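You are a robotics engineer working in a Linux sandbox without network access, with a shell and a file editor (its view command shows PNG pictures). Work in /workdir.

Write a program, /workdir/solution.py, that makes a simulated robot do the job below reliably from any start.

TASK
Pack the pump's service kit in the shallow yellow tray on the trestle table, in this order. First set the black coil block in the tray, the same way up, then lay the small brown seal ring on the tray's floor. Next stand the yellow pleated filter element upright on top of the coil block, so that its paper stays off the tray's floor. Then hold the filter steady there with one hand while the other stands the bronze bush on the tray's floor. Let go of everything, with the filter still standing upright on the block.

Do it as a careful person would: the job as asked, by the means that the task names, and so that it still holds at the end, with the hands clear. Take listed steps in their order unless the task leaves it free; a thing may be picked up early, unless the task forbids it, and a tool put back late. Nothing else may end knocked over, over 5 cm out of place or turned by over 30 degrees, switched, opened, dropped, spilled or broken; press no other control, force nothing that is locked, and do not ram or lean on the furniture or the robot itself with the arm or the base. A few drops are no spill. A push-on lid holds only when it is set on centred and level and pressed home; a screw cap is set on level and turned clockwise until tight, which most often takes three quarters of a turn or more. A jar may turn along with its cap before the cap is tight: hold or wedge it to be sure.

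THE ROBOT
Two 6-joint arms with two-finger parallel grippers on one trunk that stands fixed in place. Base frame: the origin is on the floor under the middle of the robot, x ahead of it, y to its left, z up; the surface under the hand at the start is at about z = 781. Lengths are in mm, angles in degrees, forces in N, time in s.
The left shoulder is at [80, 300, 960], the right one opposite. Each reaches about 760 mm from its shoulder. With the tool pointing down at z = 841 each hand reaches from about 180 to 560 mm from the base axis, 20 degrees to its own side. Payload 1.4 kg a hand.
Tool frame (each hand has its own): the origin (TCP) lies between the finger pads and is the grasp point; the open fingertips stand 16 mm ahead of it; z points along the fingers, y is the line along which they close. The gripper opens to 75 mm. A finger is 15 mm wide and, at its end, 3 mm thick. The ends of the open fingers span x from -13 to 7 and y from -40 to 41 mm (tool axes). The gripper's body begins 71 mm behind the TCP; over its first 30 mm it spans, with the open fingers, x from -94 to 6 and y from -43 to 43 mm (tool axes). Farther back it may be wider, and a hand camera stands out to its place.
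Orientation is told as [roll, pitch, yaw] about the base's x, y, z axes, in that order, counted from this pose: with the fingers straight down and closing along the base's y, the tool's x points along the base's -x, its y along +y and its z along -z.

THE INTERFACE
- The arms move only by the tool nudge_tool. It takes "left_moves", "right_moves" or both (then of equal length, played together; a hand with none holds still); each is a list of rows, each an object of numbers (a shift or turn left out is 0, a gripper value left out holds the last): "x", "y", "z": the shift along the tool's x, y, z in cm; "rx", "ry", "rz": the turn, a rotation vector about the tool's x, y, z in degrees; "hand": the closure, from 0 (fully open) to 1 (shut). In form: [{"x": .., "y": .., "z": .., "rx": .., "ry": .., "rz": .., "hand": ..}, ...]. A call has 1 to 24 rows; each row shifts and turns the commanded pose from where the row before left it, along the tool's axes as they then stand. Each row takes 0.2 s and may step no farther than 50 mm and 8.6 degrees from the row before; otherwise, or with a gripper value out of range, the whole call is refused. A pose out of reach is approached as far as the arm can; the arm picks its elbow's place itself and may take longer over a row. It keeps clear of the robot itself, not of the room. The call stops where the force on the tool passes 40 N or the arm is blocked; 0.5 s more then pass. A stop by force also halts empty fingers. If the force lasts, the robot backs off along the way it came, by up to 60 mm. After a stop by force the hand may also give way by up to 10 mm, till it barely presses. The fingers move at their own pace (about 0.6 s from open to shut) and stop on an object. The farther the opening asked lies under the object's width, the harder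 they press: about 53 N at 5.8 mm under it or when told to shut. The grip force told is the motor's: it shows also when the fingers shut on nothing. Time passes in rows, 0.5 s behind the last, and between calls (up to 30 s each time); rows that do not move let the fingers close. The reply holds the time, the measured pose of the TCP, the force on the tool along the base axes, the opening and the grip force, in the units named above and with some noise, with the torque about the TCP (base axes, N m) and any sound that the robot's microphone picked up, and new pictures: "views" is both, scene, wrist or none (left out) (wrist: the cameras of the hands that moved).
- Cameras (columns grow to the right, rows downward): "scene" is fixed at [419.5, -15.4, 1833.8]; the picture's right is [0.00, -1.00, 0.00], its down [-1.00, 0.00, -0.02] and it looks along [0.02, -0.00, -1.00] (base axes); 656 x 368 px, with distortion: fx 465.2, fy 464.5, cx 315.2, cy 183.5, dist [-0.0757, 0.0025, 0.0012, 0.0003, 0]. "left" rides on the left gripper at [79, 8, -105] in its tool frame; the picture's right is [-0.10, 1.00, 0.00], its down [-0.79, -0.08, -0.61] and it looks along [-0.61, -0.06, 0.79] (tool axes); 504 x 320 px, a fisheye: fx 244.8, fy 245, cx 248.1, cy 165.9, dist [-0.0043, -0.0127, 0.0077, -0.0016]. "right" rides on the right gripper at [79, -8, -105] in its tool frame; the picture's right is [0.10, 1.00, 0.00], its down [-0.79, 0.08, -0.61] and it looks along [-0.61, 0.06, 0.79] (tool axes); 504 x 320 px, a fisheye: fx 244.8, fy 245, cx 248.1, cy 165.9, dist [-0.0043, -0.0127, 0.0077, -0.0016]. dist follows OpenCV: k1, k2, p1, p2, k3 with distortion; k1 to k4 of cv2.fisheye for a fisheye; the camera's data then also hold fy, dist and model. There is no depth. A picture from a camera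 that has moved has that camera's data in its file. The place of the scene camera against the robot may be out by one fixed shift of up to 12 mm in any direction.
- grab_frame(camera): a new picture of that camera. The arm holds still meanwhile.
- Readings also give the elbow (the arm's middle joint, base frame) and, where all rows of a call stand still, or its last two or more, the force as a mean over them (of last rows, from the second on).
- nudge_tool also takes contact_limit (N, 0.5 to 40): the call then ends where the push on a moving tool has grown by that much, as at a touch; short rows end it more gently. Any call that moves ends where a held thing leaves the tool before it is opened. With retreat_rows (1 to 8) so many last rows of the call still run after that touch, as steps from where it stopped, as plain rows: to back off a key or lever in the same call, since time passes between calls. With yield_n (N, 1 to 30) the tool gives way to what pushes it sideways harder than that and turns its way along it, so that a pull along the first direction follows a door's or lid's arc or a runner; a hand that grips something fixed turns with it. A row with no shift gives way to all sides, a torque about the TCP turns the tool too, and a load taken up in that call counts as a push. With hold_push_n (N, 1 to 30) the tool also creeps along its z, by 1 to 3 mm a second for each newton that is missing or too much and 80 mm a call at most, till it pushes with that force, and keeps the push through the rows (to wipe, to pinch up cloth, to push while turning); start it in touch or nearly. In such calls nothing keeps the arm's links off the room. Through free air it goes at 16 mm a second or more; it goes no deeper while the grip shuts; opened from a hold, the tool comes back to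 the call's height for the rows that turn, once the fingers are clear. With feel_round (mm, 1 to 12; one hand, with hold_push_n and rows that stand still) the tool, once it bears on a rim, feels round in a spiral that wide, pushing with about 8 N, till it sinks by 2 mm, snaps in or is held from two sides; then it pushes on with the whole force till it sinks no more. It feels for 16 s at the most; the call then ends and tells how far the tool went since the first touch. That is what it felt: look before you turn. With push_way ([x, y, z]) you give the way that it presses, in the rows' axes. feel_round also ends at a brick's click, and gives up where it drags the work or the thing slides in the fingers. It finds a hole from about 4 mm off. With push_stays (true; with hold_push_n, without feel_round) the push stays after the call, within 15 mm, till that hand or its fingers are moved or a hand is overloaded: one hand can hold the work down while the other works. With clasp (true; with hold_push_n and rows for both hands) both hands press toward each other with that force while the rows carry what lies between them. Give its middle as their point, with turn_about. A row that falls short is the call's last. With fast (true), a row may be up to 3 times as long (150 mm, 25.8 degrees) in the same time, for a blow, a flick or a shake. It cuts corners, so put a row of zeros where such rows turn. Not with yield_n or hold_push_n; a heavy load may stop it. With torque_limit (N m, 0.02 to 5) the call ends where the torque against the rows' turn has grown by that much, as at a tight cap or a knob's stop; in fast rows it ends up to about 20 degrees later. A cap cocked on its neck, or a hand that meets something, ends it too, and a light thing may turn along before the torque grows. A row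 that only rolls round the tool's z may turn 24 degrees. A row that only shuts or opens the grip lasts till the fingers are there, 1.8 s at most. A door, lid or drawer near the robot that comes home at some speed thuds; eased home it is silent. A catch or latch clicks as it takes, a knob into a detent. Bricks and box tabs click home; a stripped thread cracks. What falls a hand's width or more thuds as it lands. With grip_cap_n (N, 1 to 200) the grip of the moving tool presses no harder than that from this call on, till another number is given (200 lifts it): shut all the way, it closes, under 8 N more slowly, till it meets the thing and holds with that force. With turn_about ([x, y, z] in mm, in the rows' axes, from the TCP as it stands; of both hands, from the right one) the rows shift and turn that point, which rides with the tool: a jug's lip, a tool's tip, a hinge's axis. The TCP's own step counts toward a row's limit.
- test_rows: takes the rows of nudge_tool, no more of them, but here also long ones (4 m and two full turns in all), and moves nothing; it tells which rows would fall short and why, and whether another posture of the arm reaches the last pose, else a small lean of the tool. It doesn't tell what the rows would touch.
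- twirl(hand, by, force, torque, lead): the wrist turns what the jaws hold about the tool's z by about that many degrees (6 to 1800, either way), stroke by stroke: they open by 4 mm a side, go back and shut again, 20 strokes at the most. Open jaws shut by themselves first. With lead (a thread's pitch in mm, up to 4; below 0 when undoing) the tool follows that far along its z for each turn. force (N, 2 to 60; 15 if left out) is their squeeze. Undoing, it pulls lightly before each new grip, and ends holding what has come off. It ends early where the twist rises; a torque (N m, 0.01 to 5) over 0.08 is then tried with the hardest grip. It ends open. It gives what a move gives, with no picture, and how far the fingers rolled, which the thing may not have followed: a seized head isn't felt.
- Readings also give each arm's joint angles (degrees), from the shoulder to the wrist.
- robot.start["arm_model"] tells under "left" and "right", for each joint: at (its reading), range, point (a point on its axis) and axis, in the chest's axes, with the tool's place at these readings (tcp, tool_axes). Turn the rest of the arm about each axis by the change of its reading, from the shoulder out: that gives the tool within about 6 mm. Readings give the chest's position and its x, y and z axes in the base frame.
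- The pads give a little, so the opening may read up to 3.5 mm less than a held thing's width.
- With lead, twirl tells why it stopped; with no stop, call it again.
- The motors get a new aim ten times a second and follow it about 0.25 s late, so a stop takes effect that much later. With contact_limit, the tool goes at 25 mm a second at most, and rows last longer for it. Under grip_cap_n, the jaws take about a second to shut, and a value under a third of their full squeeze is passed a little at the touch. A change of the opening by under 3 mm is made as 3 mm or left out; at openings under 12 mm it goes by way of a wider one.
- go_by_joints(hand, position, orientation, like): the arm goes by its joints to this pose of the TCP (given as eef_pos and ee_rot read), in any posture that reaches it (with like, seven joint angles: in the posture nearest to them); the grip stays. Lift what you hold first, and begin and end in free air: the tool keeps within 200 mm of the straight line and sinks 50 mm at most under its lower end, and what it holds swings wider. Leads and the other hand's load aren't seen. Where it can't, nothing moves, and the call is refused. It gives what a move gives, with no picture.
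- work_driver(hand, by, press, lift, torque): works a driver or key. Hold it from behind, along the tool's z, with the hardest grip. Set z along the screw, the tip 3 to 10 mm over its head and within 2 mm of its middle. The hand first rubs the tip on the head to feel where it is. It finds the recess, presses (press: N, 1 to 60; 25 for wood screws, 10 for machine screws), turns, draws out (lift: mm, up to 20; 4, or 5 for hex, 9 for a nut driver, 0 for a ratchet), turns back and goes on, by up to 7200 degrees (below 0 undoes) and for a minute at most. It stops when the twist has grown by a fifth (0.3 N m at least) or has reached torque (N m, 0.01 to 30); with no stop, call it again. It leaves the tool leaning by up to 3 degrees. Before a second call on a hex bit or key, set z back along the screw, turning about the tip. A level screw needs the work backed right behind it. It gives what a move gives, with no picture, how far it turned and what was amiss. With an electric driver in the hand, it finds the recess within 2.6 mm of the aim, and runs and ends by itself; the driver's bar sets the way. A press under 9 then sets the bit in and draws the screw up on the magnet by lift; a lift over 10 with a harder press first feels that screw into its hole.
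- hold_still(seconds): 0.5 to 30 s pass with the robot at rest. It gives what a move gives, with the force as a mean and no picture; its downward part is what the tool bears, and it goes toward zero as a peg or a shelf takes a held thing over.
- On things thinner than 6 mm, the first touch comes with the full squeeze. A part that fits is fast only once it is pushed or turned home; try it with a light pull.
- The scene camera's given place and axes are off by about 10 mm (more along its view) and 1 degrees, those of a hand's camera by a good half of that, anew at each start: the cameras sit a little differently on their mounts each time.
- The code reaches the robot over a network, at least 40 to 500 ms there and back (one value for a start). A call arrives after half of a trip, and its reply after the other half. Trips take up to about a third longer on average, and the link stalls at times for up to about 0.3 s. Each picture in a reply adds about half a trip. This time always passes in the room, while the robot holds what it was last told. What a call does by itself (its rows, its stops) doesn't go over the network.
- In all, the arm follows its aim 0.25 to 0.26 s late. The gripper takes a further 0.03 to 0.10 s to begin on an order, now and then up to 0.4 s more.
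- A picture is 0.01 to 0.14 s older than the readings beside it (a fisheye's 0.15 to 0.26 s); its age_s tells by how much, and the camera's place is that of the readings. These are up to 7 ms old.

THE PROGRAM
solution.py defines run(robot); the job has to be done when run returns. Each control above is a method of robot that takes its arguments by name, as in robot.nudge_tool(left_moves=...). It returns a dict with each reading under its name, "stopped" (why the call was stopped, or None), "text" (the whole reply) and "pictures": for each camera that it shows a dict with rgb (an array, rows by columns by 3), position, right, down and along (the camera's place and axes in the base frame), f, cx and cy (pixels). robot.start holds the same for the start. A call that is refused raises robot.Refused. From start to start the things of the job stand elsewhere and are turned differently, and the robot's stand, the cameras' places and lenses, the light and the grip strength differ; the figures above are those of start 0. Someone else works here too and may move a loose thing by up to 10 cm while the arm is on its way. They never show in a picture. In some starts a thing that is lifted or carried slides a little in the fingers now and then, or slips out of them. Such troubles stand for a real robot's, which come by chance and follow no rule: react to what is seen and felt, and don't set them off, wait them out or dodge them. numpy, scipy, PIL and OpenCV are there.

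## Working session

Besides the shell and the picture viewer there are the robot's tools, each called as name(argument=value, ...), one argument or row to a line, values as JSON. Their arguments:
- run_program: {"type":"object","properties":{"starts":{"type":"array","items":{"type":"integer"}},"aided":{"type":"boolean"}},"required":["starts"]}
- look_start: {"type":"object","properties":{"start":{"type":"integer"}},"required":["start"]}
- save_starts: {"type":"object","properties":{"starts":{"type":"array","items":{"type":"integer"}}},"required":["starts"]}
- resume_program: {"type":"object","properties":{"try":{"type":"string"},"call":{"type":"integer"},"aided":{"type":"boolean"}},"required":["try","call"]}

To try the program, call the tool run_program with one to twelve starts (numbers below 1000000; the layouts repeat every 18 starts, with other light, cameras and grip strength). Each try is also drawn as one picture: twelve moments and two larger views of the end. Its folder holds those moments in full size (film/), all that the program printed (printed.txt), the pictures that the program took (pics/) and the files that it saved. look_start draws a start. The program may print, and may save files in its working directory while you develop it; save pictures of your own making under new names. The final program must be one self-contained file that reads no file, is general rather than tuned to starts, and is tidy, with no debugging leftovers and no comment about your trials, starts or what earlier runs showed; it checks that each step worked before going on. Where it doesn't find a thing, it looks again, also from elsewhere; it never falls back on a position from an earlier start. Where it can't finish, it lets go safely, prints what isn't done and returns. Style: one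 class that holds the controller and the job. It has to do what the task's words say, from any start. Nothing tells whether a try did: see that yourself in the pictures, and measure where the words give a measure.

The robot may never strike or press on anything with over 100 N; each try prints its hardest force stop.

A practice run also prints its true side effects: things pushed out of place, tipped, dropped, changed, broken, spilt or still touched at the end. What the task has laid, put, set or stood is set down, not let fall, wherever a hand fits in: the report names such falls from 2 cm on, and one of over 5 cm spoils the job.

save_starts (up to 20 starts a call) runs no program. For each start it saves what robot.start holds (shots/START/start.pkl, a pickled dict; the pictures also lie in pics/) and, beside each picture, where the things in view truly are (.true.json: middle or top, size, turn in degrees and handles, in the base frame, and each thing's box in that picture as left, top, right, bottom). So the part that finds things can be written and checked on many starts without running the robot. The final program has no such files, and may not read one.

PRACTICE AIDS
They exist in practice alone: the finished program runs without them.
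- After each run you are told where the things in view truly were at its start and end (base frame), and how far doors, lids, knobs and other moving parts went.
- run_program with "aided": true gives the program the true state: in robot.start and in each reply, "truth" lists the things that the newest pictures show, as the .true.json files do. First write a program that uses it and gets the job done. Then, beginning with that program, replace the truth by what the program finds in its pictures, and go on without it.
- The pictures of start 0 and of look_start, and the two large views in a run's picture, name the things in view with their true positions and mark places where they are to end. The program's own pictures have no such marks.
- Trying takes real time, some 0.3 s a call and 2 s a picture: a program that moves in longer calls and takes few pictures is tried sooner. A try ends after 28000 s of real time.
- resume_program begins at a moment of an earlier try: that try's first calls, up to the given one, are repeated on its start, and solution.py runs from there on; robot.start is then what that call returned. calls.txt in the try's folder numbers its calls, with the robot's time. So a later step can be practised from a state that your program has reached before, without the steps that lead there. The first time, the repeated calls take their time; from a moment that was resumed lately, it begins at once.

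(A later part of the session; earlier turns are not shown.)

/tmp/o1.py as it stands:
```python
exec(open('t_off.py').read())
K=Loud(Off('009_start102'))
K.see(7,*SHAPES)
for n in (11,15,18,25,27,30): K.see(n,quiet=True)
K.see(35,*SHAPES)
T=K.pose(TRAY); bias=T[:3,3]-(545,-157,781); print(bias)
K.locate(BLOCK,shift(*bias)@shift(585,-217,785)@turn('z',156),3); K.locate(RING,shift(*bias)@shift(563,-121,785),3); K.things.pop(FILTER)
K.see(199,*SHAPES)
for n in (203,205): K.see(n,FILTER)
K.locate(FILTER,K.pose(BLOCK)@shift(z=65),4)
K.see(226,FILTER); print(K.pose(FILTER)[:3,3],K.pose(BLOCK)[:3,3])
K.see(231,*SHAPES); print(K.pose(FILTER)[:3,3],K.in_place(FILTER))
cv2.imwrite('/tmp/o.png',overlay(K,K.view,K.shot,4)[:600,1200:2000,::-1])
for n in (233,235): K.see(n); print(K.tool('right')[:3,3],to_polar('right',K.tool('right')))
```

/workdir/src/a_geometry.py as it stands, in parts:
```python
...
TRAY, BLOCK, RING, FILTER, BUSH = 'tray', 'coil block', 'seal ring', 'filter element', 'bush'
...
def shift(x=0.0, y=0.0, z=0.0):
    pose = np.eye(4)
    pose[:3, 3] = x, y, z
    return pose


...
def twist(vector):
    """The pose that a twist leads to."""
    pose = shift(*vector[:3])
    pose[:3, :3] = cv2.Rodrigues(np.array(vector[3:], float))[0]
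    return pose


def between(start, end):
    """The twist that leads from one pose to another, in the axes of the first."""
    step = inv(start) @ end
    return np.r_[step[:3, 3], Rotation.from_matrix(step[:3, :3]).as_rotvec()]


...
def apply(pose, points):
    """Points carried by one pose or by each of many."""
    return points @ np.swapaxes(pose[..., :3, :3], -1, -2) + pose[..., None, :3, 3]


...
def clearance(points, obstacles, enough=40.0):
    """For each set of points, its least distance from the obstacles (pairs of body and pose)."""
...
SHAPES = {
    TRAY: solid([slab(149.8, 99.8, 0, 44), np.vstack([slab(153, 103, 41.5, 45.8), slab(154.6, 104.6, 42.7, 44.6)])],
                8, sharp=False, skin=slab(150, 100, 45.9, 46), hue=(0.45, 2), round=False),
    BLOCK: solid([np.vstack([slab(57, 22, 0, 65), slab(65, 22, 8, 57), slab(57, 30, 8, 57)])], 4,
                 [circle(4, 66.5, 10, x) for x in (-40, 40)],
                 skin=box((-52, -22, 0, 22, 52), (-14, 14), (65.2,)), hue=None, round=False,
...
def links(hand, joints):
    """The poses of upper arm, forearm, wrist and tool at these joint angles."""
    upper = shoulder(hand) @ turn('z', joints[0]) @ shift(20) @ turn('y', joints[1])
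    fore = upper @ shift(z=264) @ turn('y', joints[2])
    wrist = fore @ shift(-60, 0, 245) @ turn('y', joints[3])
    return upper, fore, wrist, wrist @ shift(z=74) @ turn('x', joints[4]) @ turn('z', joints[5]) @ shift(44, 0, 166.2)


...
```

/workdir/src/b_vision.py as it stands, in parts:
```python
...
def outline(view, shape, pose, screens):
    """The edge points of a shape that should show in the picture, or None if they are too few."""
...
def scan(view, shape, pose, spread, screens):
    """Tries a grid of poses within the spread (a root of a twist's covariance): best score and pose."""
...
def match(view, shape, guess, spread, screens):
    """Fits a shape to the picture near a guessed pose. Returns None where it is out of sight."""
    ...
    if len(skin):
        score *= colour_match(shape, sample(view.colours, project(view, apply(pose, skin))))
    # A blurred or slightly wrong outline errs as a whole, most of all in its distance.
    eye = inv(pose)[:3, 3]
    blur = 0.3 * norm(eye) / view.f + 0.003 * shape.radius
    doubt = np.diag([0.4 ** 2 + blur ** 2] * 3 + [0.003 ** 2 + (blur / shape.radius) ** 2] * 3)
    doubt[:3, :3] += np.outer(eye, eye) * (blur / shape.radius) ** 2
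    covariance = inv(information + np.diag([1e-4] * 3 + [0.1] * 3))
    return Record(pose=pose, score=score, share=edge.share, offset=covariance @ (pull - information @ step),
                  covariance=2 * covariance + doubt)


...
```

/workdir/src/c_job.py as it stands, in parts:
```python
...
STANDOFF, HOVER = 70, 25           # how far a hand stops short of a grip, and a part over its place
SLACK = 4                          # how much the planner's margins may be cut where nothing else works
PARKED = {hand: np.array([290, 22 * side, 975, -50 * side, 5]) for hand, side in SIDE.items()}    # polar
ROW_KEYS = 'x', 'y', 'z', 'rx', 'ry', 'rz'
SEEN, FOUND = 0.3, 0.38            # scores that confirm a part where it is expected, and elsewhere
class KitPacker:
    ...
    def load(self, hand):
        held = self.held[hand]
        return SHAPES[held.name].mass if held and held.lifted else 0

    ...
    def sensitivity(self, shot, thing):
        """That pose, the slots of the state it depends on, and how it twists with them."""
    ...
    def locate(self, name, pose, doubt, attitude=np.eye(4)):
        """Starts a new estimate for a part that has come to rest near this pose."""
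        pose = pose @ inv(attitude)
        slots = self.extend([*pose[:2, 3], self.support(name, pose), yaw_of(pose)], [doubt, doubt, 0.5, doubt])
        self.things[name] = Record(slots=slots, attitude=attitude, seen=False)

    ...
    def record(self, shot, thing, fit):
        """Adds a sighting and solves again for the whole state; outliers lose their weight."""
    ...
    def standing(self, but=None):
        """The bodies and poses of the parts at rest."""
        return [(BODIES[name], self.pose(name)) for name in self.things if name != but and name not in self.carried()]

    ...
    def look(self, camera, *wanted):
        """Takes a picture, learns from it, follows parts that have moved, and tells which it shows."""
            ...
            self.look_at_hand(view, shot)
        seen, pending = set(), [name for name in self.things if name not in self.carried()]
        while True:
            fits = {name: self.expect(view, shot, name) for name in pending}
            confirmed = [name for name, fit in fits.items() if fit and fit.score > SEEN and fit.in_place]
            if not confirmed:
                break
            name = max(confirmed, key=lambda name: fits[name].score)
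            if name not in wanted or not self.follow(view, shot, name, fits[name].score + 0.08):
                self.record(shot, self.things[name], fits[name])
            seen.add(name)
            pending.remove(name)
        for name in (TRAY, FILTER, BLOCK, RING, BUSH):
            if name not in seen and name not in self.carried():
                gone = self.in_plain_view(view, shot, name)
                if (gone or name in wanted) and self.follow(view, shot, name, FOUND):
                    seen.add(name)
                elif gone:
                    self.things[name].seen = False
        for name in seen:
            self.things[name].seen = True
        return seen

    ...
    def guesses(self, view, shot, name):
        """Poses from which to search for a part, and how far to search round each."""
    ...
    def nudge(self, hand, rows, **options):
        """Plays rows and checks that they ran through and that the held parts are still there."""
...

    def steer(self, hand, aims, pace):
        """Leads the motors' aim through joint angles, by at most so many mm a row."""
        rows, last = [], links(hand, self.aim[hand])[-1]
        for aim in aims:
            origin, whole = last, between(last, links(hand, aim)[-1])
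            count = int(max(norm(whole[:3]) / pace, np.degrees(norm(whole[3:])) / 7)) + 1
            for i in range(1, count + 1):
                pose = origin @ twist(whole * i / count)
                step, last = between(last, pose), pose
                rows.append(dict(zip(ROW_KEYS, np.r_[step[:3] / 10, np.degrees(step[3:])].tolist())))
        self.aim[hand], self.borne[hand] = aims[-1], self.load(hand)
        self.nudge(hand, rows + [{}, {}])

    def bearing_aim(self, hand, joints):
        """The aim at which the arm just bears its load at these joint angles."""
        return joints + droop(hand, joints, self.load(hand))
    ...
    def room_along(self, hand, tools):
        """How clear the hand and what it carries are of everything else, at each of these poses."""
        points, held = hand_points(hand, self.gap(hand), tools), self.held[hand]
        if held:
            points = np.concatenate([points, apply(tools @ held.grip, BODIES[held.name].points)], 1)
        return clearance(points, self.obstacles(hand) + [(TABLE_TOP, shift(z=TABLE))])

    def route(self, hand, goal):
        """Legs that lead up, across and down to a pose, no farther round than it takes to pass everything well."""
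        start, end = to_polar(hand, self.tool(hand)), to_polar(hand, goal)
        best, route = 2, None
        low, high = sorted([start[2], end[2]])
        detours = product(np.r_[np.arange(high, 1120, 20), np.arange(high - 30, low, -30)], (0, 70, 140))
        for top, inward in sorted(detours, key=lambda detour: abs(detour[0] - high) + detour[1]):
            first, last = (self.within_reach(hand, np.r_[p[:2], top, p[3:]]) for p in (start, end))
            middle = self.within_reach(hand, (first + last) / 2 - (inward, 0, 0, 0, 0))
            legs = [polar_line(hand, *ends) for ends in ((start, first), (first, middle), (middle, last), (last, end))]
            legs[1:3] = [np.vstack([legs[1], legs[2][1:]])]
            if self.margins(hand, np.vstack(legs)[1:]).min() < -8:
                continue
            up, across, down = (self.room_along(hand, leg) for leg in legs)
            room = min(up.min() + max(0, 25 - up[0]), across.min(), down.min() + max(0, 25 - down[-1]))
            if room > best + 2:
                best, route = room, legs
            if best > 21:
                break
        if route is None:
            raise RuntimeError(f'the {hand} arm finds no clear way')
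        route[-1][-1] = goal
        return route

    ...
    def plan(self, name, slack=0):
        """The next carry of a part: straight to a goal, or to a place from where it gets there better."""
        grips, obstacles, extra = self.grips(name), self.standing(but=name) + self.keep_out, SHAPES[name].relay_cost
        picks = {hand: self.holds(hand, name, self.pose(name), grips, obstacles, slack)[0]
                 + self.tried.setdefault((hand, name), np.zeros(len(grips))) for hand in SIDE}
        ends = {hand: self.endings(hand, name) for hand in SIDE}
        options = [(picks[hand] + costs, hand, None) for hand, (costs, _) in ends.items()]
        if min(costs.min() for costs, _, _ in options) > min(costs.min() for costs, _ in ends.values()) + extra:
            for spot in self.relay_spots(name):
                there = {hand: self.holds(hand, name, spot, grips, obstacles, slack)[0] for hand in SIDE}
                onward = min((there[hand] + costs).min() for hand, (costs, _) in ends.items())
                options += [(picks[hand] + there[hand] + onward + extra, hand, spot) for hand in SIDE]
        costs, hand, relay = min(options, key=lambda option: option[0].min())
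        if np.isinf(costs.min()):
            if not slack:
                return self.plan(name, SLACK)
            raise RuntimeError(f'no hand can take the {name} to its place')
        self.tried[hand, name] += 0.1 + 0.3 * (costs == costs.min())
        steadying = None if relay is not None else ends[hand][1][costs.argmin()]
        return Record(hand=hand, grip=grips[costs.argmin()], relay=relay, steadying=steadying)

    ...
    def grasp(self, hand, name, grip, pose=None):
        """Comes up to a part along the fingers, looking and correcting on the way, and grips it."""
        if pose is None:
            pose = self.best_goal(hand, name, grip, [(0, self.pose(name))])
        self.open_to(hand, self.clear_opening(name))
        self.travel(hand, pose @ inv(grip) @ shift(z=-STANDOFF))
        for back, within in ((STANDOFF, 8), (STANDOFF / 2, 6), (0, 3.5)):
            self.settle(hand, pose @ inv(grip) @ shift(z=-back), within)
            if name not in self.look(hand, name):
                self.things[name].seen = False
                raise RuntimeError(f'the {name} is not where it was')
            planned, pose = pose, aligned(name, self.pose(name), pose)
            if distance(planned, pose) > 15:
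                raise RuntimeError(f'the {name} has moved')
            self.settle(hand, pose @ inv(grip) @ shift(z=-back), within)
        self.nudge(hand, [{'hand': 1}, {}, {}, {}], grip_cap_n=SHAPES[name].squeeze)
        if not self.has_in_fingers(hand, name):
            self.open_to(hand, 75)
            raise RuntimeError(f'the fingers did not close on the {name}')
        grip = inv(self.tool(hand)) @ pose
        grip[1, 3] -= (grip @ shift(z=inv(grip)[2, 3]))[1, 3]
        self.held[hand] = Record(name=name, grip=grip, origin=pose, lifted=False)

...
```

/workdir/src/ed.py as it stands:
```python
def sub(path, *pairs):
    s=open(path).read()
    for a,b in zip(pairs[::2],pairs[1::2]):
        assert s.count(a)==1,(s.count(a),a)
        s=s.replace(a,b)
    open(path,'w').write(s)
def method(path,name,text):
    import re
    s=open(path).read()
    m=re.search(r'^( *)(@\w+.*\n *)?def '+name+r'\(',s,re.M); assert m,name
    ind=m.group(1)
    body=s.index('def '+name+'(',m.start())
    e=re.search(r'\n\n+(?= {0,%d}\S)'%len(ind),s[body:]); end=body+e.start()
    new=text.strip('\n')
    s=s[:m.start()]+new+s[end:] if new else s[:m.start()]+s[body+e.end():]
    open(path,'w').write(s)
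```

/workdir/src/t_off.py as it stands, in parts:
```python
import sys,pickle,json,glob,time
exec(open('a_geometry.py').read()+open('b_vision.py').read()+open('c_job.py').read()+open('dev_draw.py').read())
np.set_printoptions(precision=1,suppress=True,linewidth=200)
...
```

View /tmp/m.png

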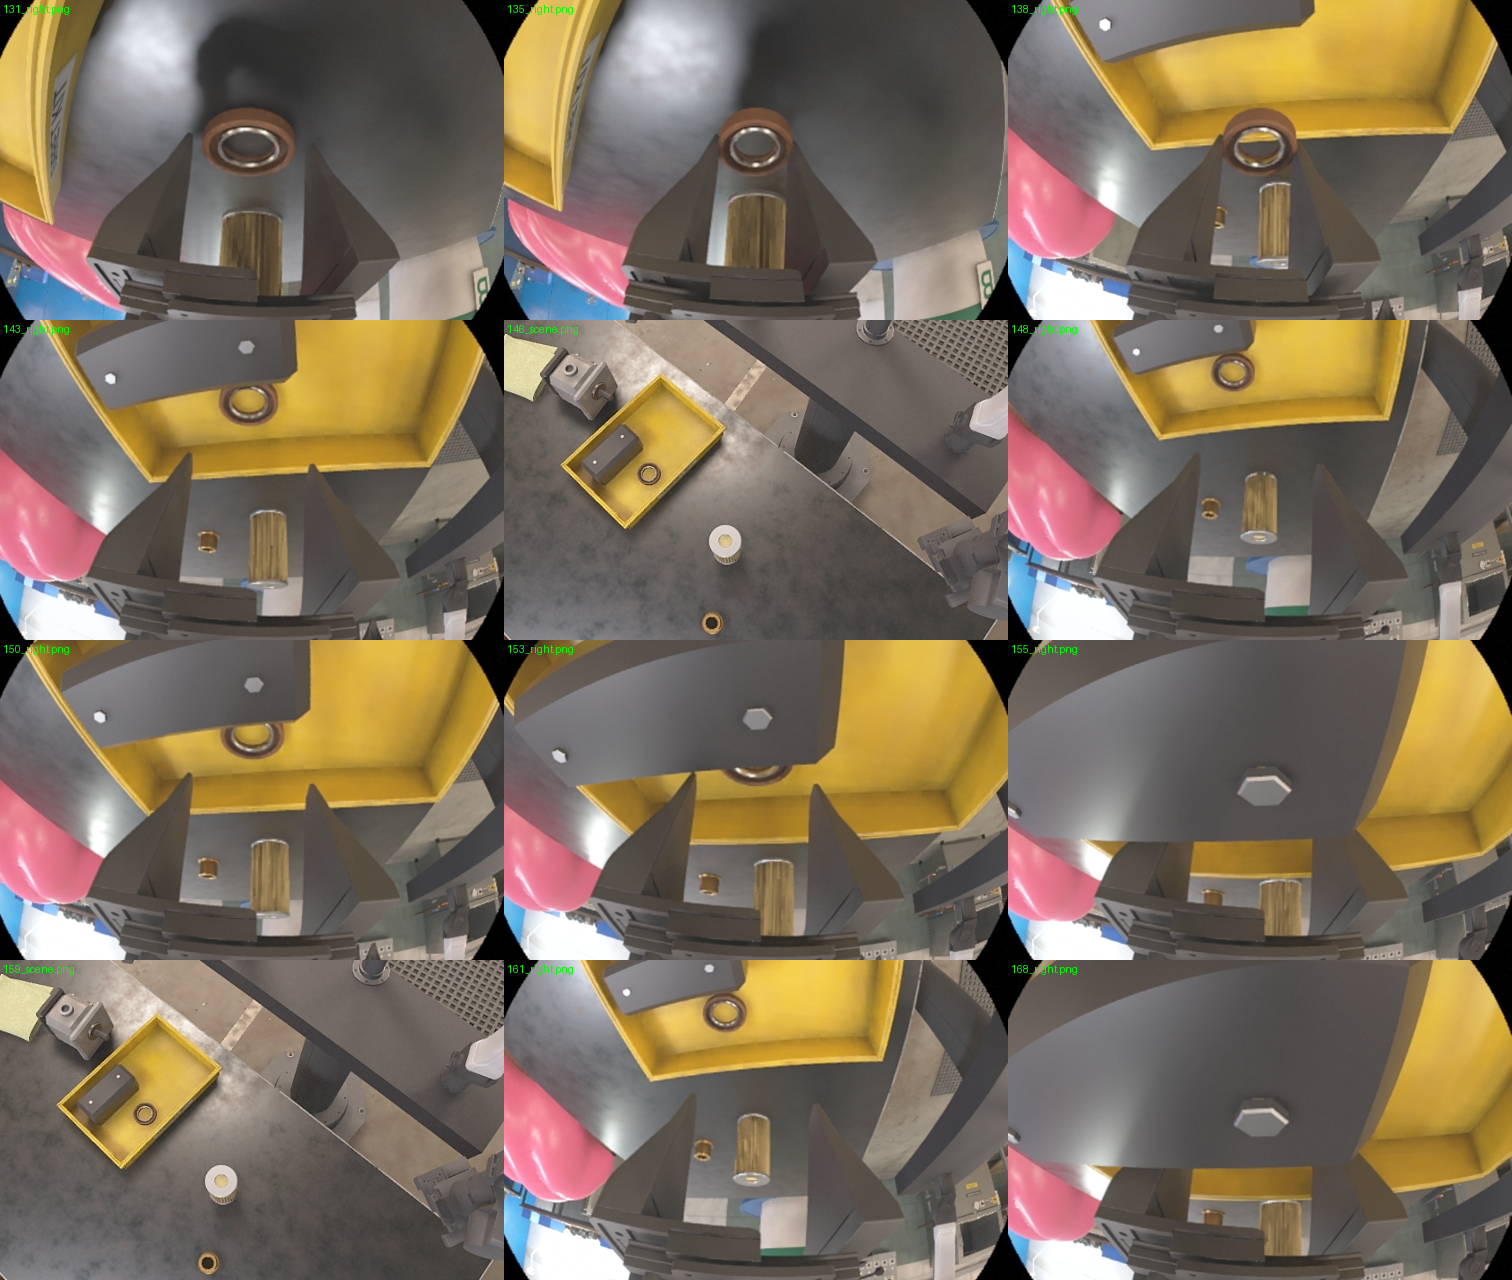

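```bash
cd /workdir/src; cat > /tmp/e6.py <<'E'
from ed import *
sub('b_vision.py',
"""    return Record(pose=pose, score=score, share=edge.share, offset=covariance @ (pull - information @ step),
                  covariance=2 * covariance + doubt)""","""    return Record(pose=pose, score=score, share=edge.share, evidence=score * (1 + edge.share) / 2,
                  offset=covariance @ (pull - information @ step), covariance=2 * covariance + doubt)""")
sub('c_job.py',
"self.follow(view, shot, name, fits[name].score + 0.08):","self.follow(view, shot, name, fits[name].evidence + 0.08):",
"""                gone = self.in_plain_view(view, shot, name)
                if (gone or name in wanted) and self.follow(view, shot, name, FOUND):""",
"""                gone = name in self.things and self.in_plain_view(view, shot, name, name in wanted)
                if (gone or name in wanted) and self.follow(view, shot, name):""",
"""            if name not in self.look(hand, name):
                self.things[name].seen = False
                raise""","""            self.look(hand, name)
            if not self.things[name].seen:
                raise""",
"""            up, across, down = (self.room_along(hand, leg) for leg in legs)
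            room = min(up.min() + max(0, 25 - up[0]), across.min(), down.min() + max(0, 25 - down[-1]))
""","""            up, across, down, sagging = (self.room_along(hand, leg) for leg in legs + [shift(z=-DIP) @ legs[1]])
            room = min(up.min() + max(0, 25 - up[0]), across.min(), sagging.min(),
                       down.min() + max(0, 25 - down[-1]))
""",
"SLACK = 4  ","DIP = 18                           # how far a moving arm may sink below its path\nSLACK = 4  ",
"self.tried[hand, name] += 0.1 + 0.3 * (costs == costs.min())","self.tried[hand, name] += 0.2 + 0.4 * (costs == costs.min())",
)
method('c_job.py','in_plain_view','''
    def in_plain_view(self, view, shot, name, wanted):
        """Whether a known part could not have been overlooked."""
        pose, slots, slope = self.sensitivity(shot, self.things[name])
        edge = outline(view, SHAPES[name], pose, self.screens(shot, name))
        share = edge.share if edge else 0
        if wanted and shot.camera != 'scene':
            return share > 0.55
        sure = np.trace(slope[:3] @ self.covariance[np.ix_(slots, slots)] @ slope[:3].T) < 6 ** 2
        return sure and share > 0.7 and (shot.camera == 'scene' or norm(pose[:3, 3]) < 400)
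''')
method('c_job.py','follow','''
    def follow(self, view, shot, name, least=0):
        """Searches a picture for a part and, given at least this much evidence, takes it to be there."""
        eye, screens, shape = self.eye(shot, self.state), self.screens(shot, name), SHAPES[name]
        poses, spread = self.guesses(view, shot, name)
        scans = sorted((scan(view, shape, inv(eye) @ pose, spread, screens) for pose in poses), key=lambda s: -s[0])
        fits = [match(view, shape, pose, np.diag([3, 3, 4, 0.015, 0.015, 0.03]), screens) for _, pose in scans[:6]]
        others = [] if name == TRAY else self.standing(but=name)
        fits = [fit for fit in fits if fit and fit.score > FOUND and fit.share > 0.4 and fit.evidence > least
                and clearance(apply(eye @ fit.pose, shape.points), others) > -6]
        if not fits:
            return False
        fit = max(fits, key=lambda fit: fit.evidence)
        self.locate(name, eye @ fit.pose, 40)
        self.record(shot, self.things[name], fit)
        return True
''')
method('c_job.py','steer','''
    def steer(self, hand, aims, pace):
        """Leads the motors' aim through joint angles, by at most so many mm a row."""
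        rows, last = [], links(hand, self.aim[hand])[-1]
        for before, aim in zip([self.aim[hand]] + aims, aims):
            origin, whole = last, between(last, links(hand, aim)[-1])
            bend = np.abs(aim - before)[1:3].max()
            count = int(max(norm(whole[:3]) / pace, np.degrees(norm(whole[3:])) / 7, bend / 5)) + 1
            for i in range(1, count + 1):
                pose = origin @ twist(whole * i / count)
                step, last = between(last, pose), pose
                rows.append(dict(zip(ROW_KEYS, np.r_[step[:3] / 10, np.degrees(step[3:])].tolist())))
        self.aim[hand], self.borne[hand] = aims[-1], self.load(hand)
        self.nudge(hand, rows + [{}, {}])
''')
E
PYTHONPATH=$PYTHONPATH:. python /tmp/e6.py; export OMP_NUM_THREADS=1; python /tmp/o1.py | tail -8; ls ../runs/009_start112/pics/*.png | sed 's/.*pics.//;s/.png//;s/_left/L/;s/_right/R/;s/_scene/S/' | tr '\n' ' '; echo;  ls ../runs/009_start111/pics/*.png | sed 's/.*pics.//;s/.png//;s/_left/L/;s/_right/R/;s/_scene/S/' | tr '\n' ' '
```

```text
226 right tray exp 0.87/0.3 | coil exp 0.71/0.3 | seal exp 0.82/0.5 | bush exp 0.74/1.0 | filt exp 0.80/1.0
[ 588.8 -216.7  850.1] [ 587.8 -215.6  785. ]
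231 scene tray exp 0.92/0.9 | coil exp 0.56/0.7 | seal exp 0.53/1.0 | bush exp 0.72/1.0 | filt exp 0.65/0.9
[ 588.3 -216.9  850.1] True
233 right tray exp 0.52/0.3 | coil exp - unseen | seal exp - unseen | bush exp - unseen | filt exp 0.07/0.9 unseen
[ 567.4 -215.5  973.6] [514.4   9.5 973.6 -48.5  37.7]
235 right tray exp 0.52/0.3 | coil exp 0.74/0.1 | seal exp - unseen | bush exp - unseen | filt exp 0.09/0.8 unseen
[ 570.5 -213.3  945.3] [517.8   9.6 945.3 -48.5  37.8]
000L 000R 000S 007S 011L 013L 017L 024R 026R 029R 034S 038R 040R 043R 046R 050R 054R 057S 058R 060R 069R 073S 077L 079L 081L 088L 098S 102L 104L 106L 109L 112L 116L 118S 120L 126L 136L 140S 143L 145L 149L 151L 154L 158S 159L 162L 170L 175S 180R 182R 185R 191L 193L 195L 197L 201L 204L 206S 207L 209L 215L 222R 226S 
000L 000R 000S 007S 010L 012L 015L 022R 026R 029R 034S 037L 039L 042L 045L 049L 053L 056S 057L 059L 070L 075S 079L 081L 084L 086L 090L 094S 095L 097L 105L 109S 114R 116R 118R 121R 124R 129R 131S 134R 138R 147R 152S 155L 157L 161L 163L 166L 171L 174S 176L 178L 180L 183L 186L 190S 191L 194L 200L 206S 212R 214R 216R 222L 224L 226L 228L 232L 236L 238S 241L 243L 250L 258R 262S 
```

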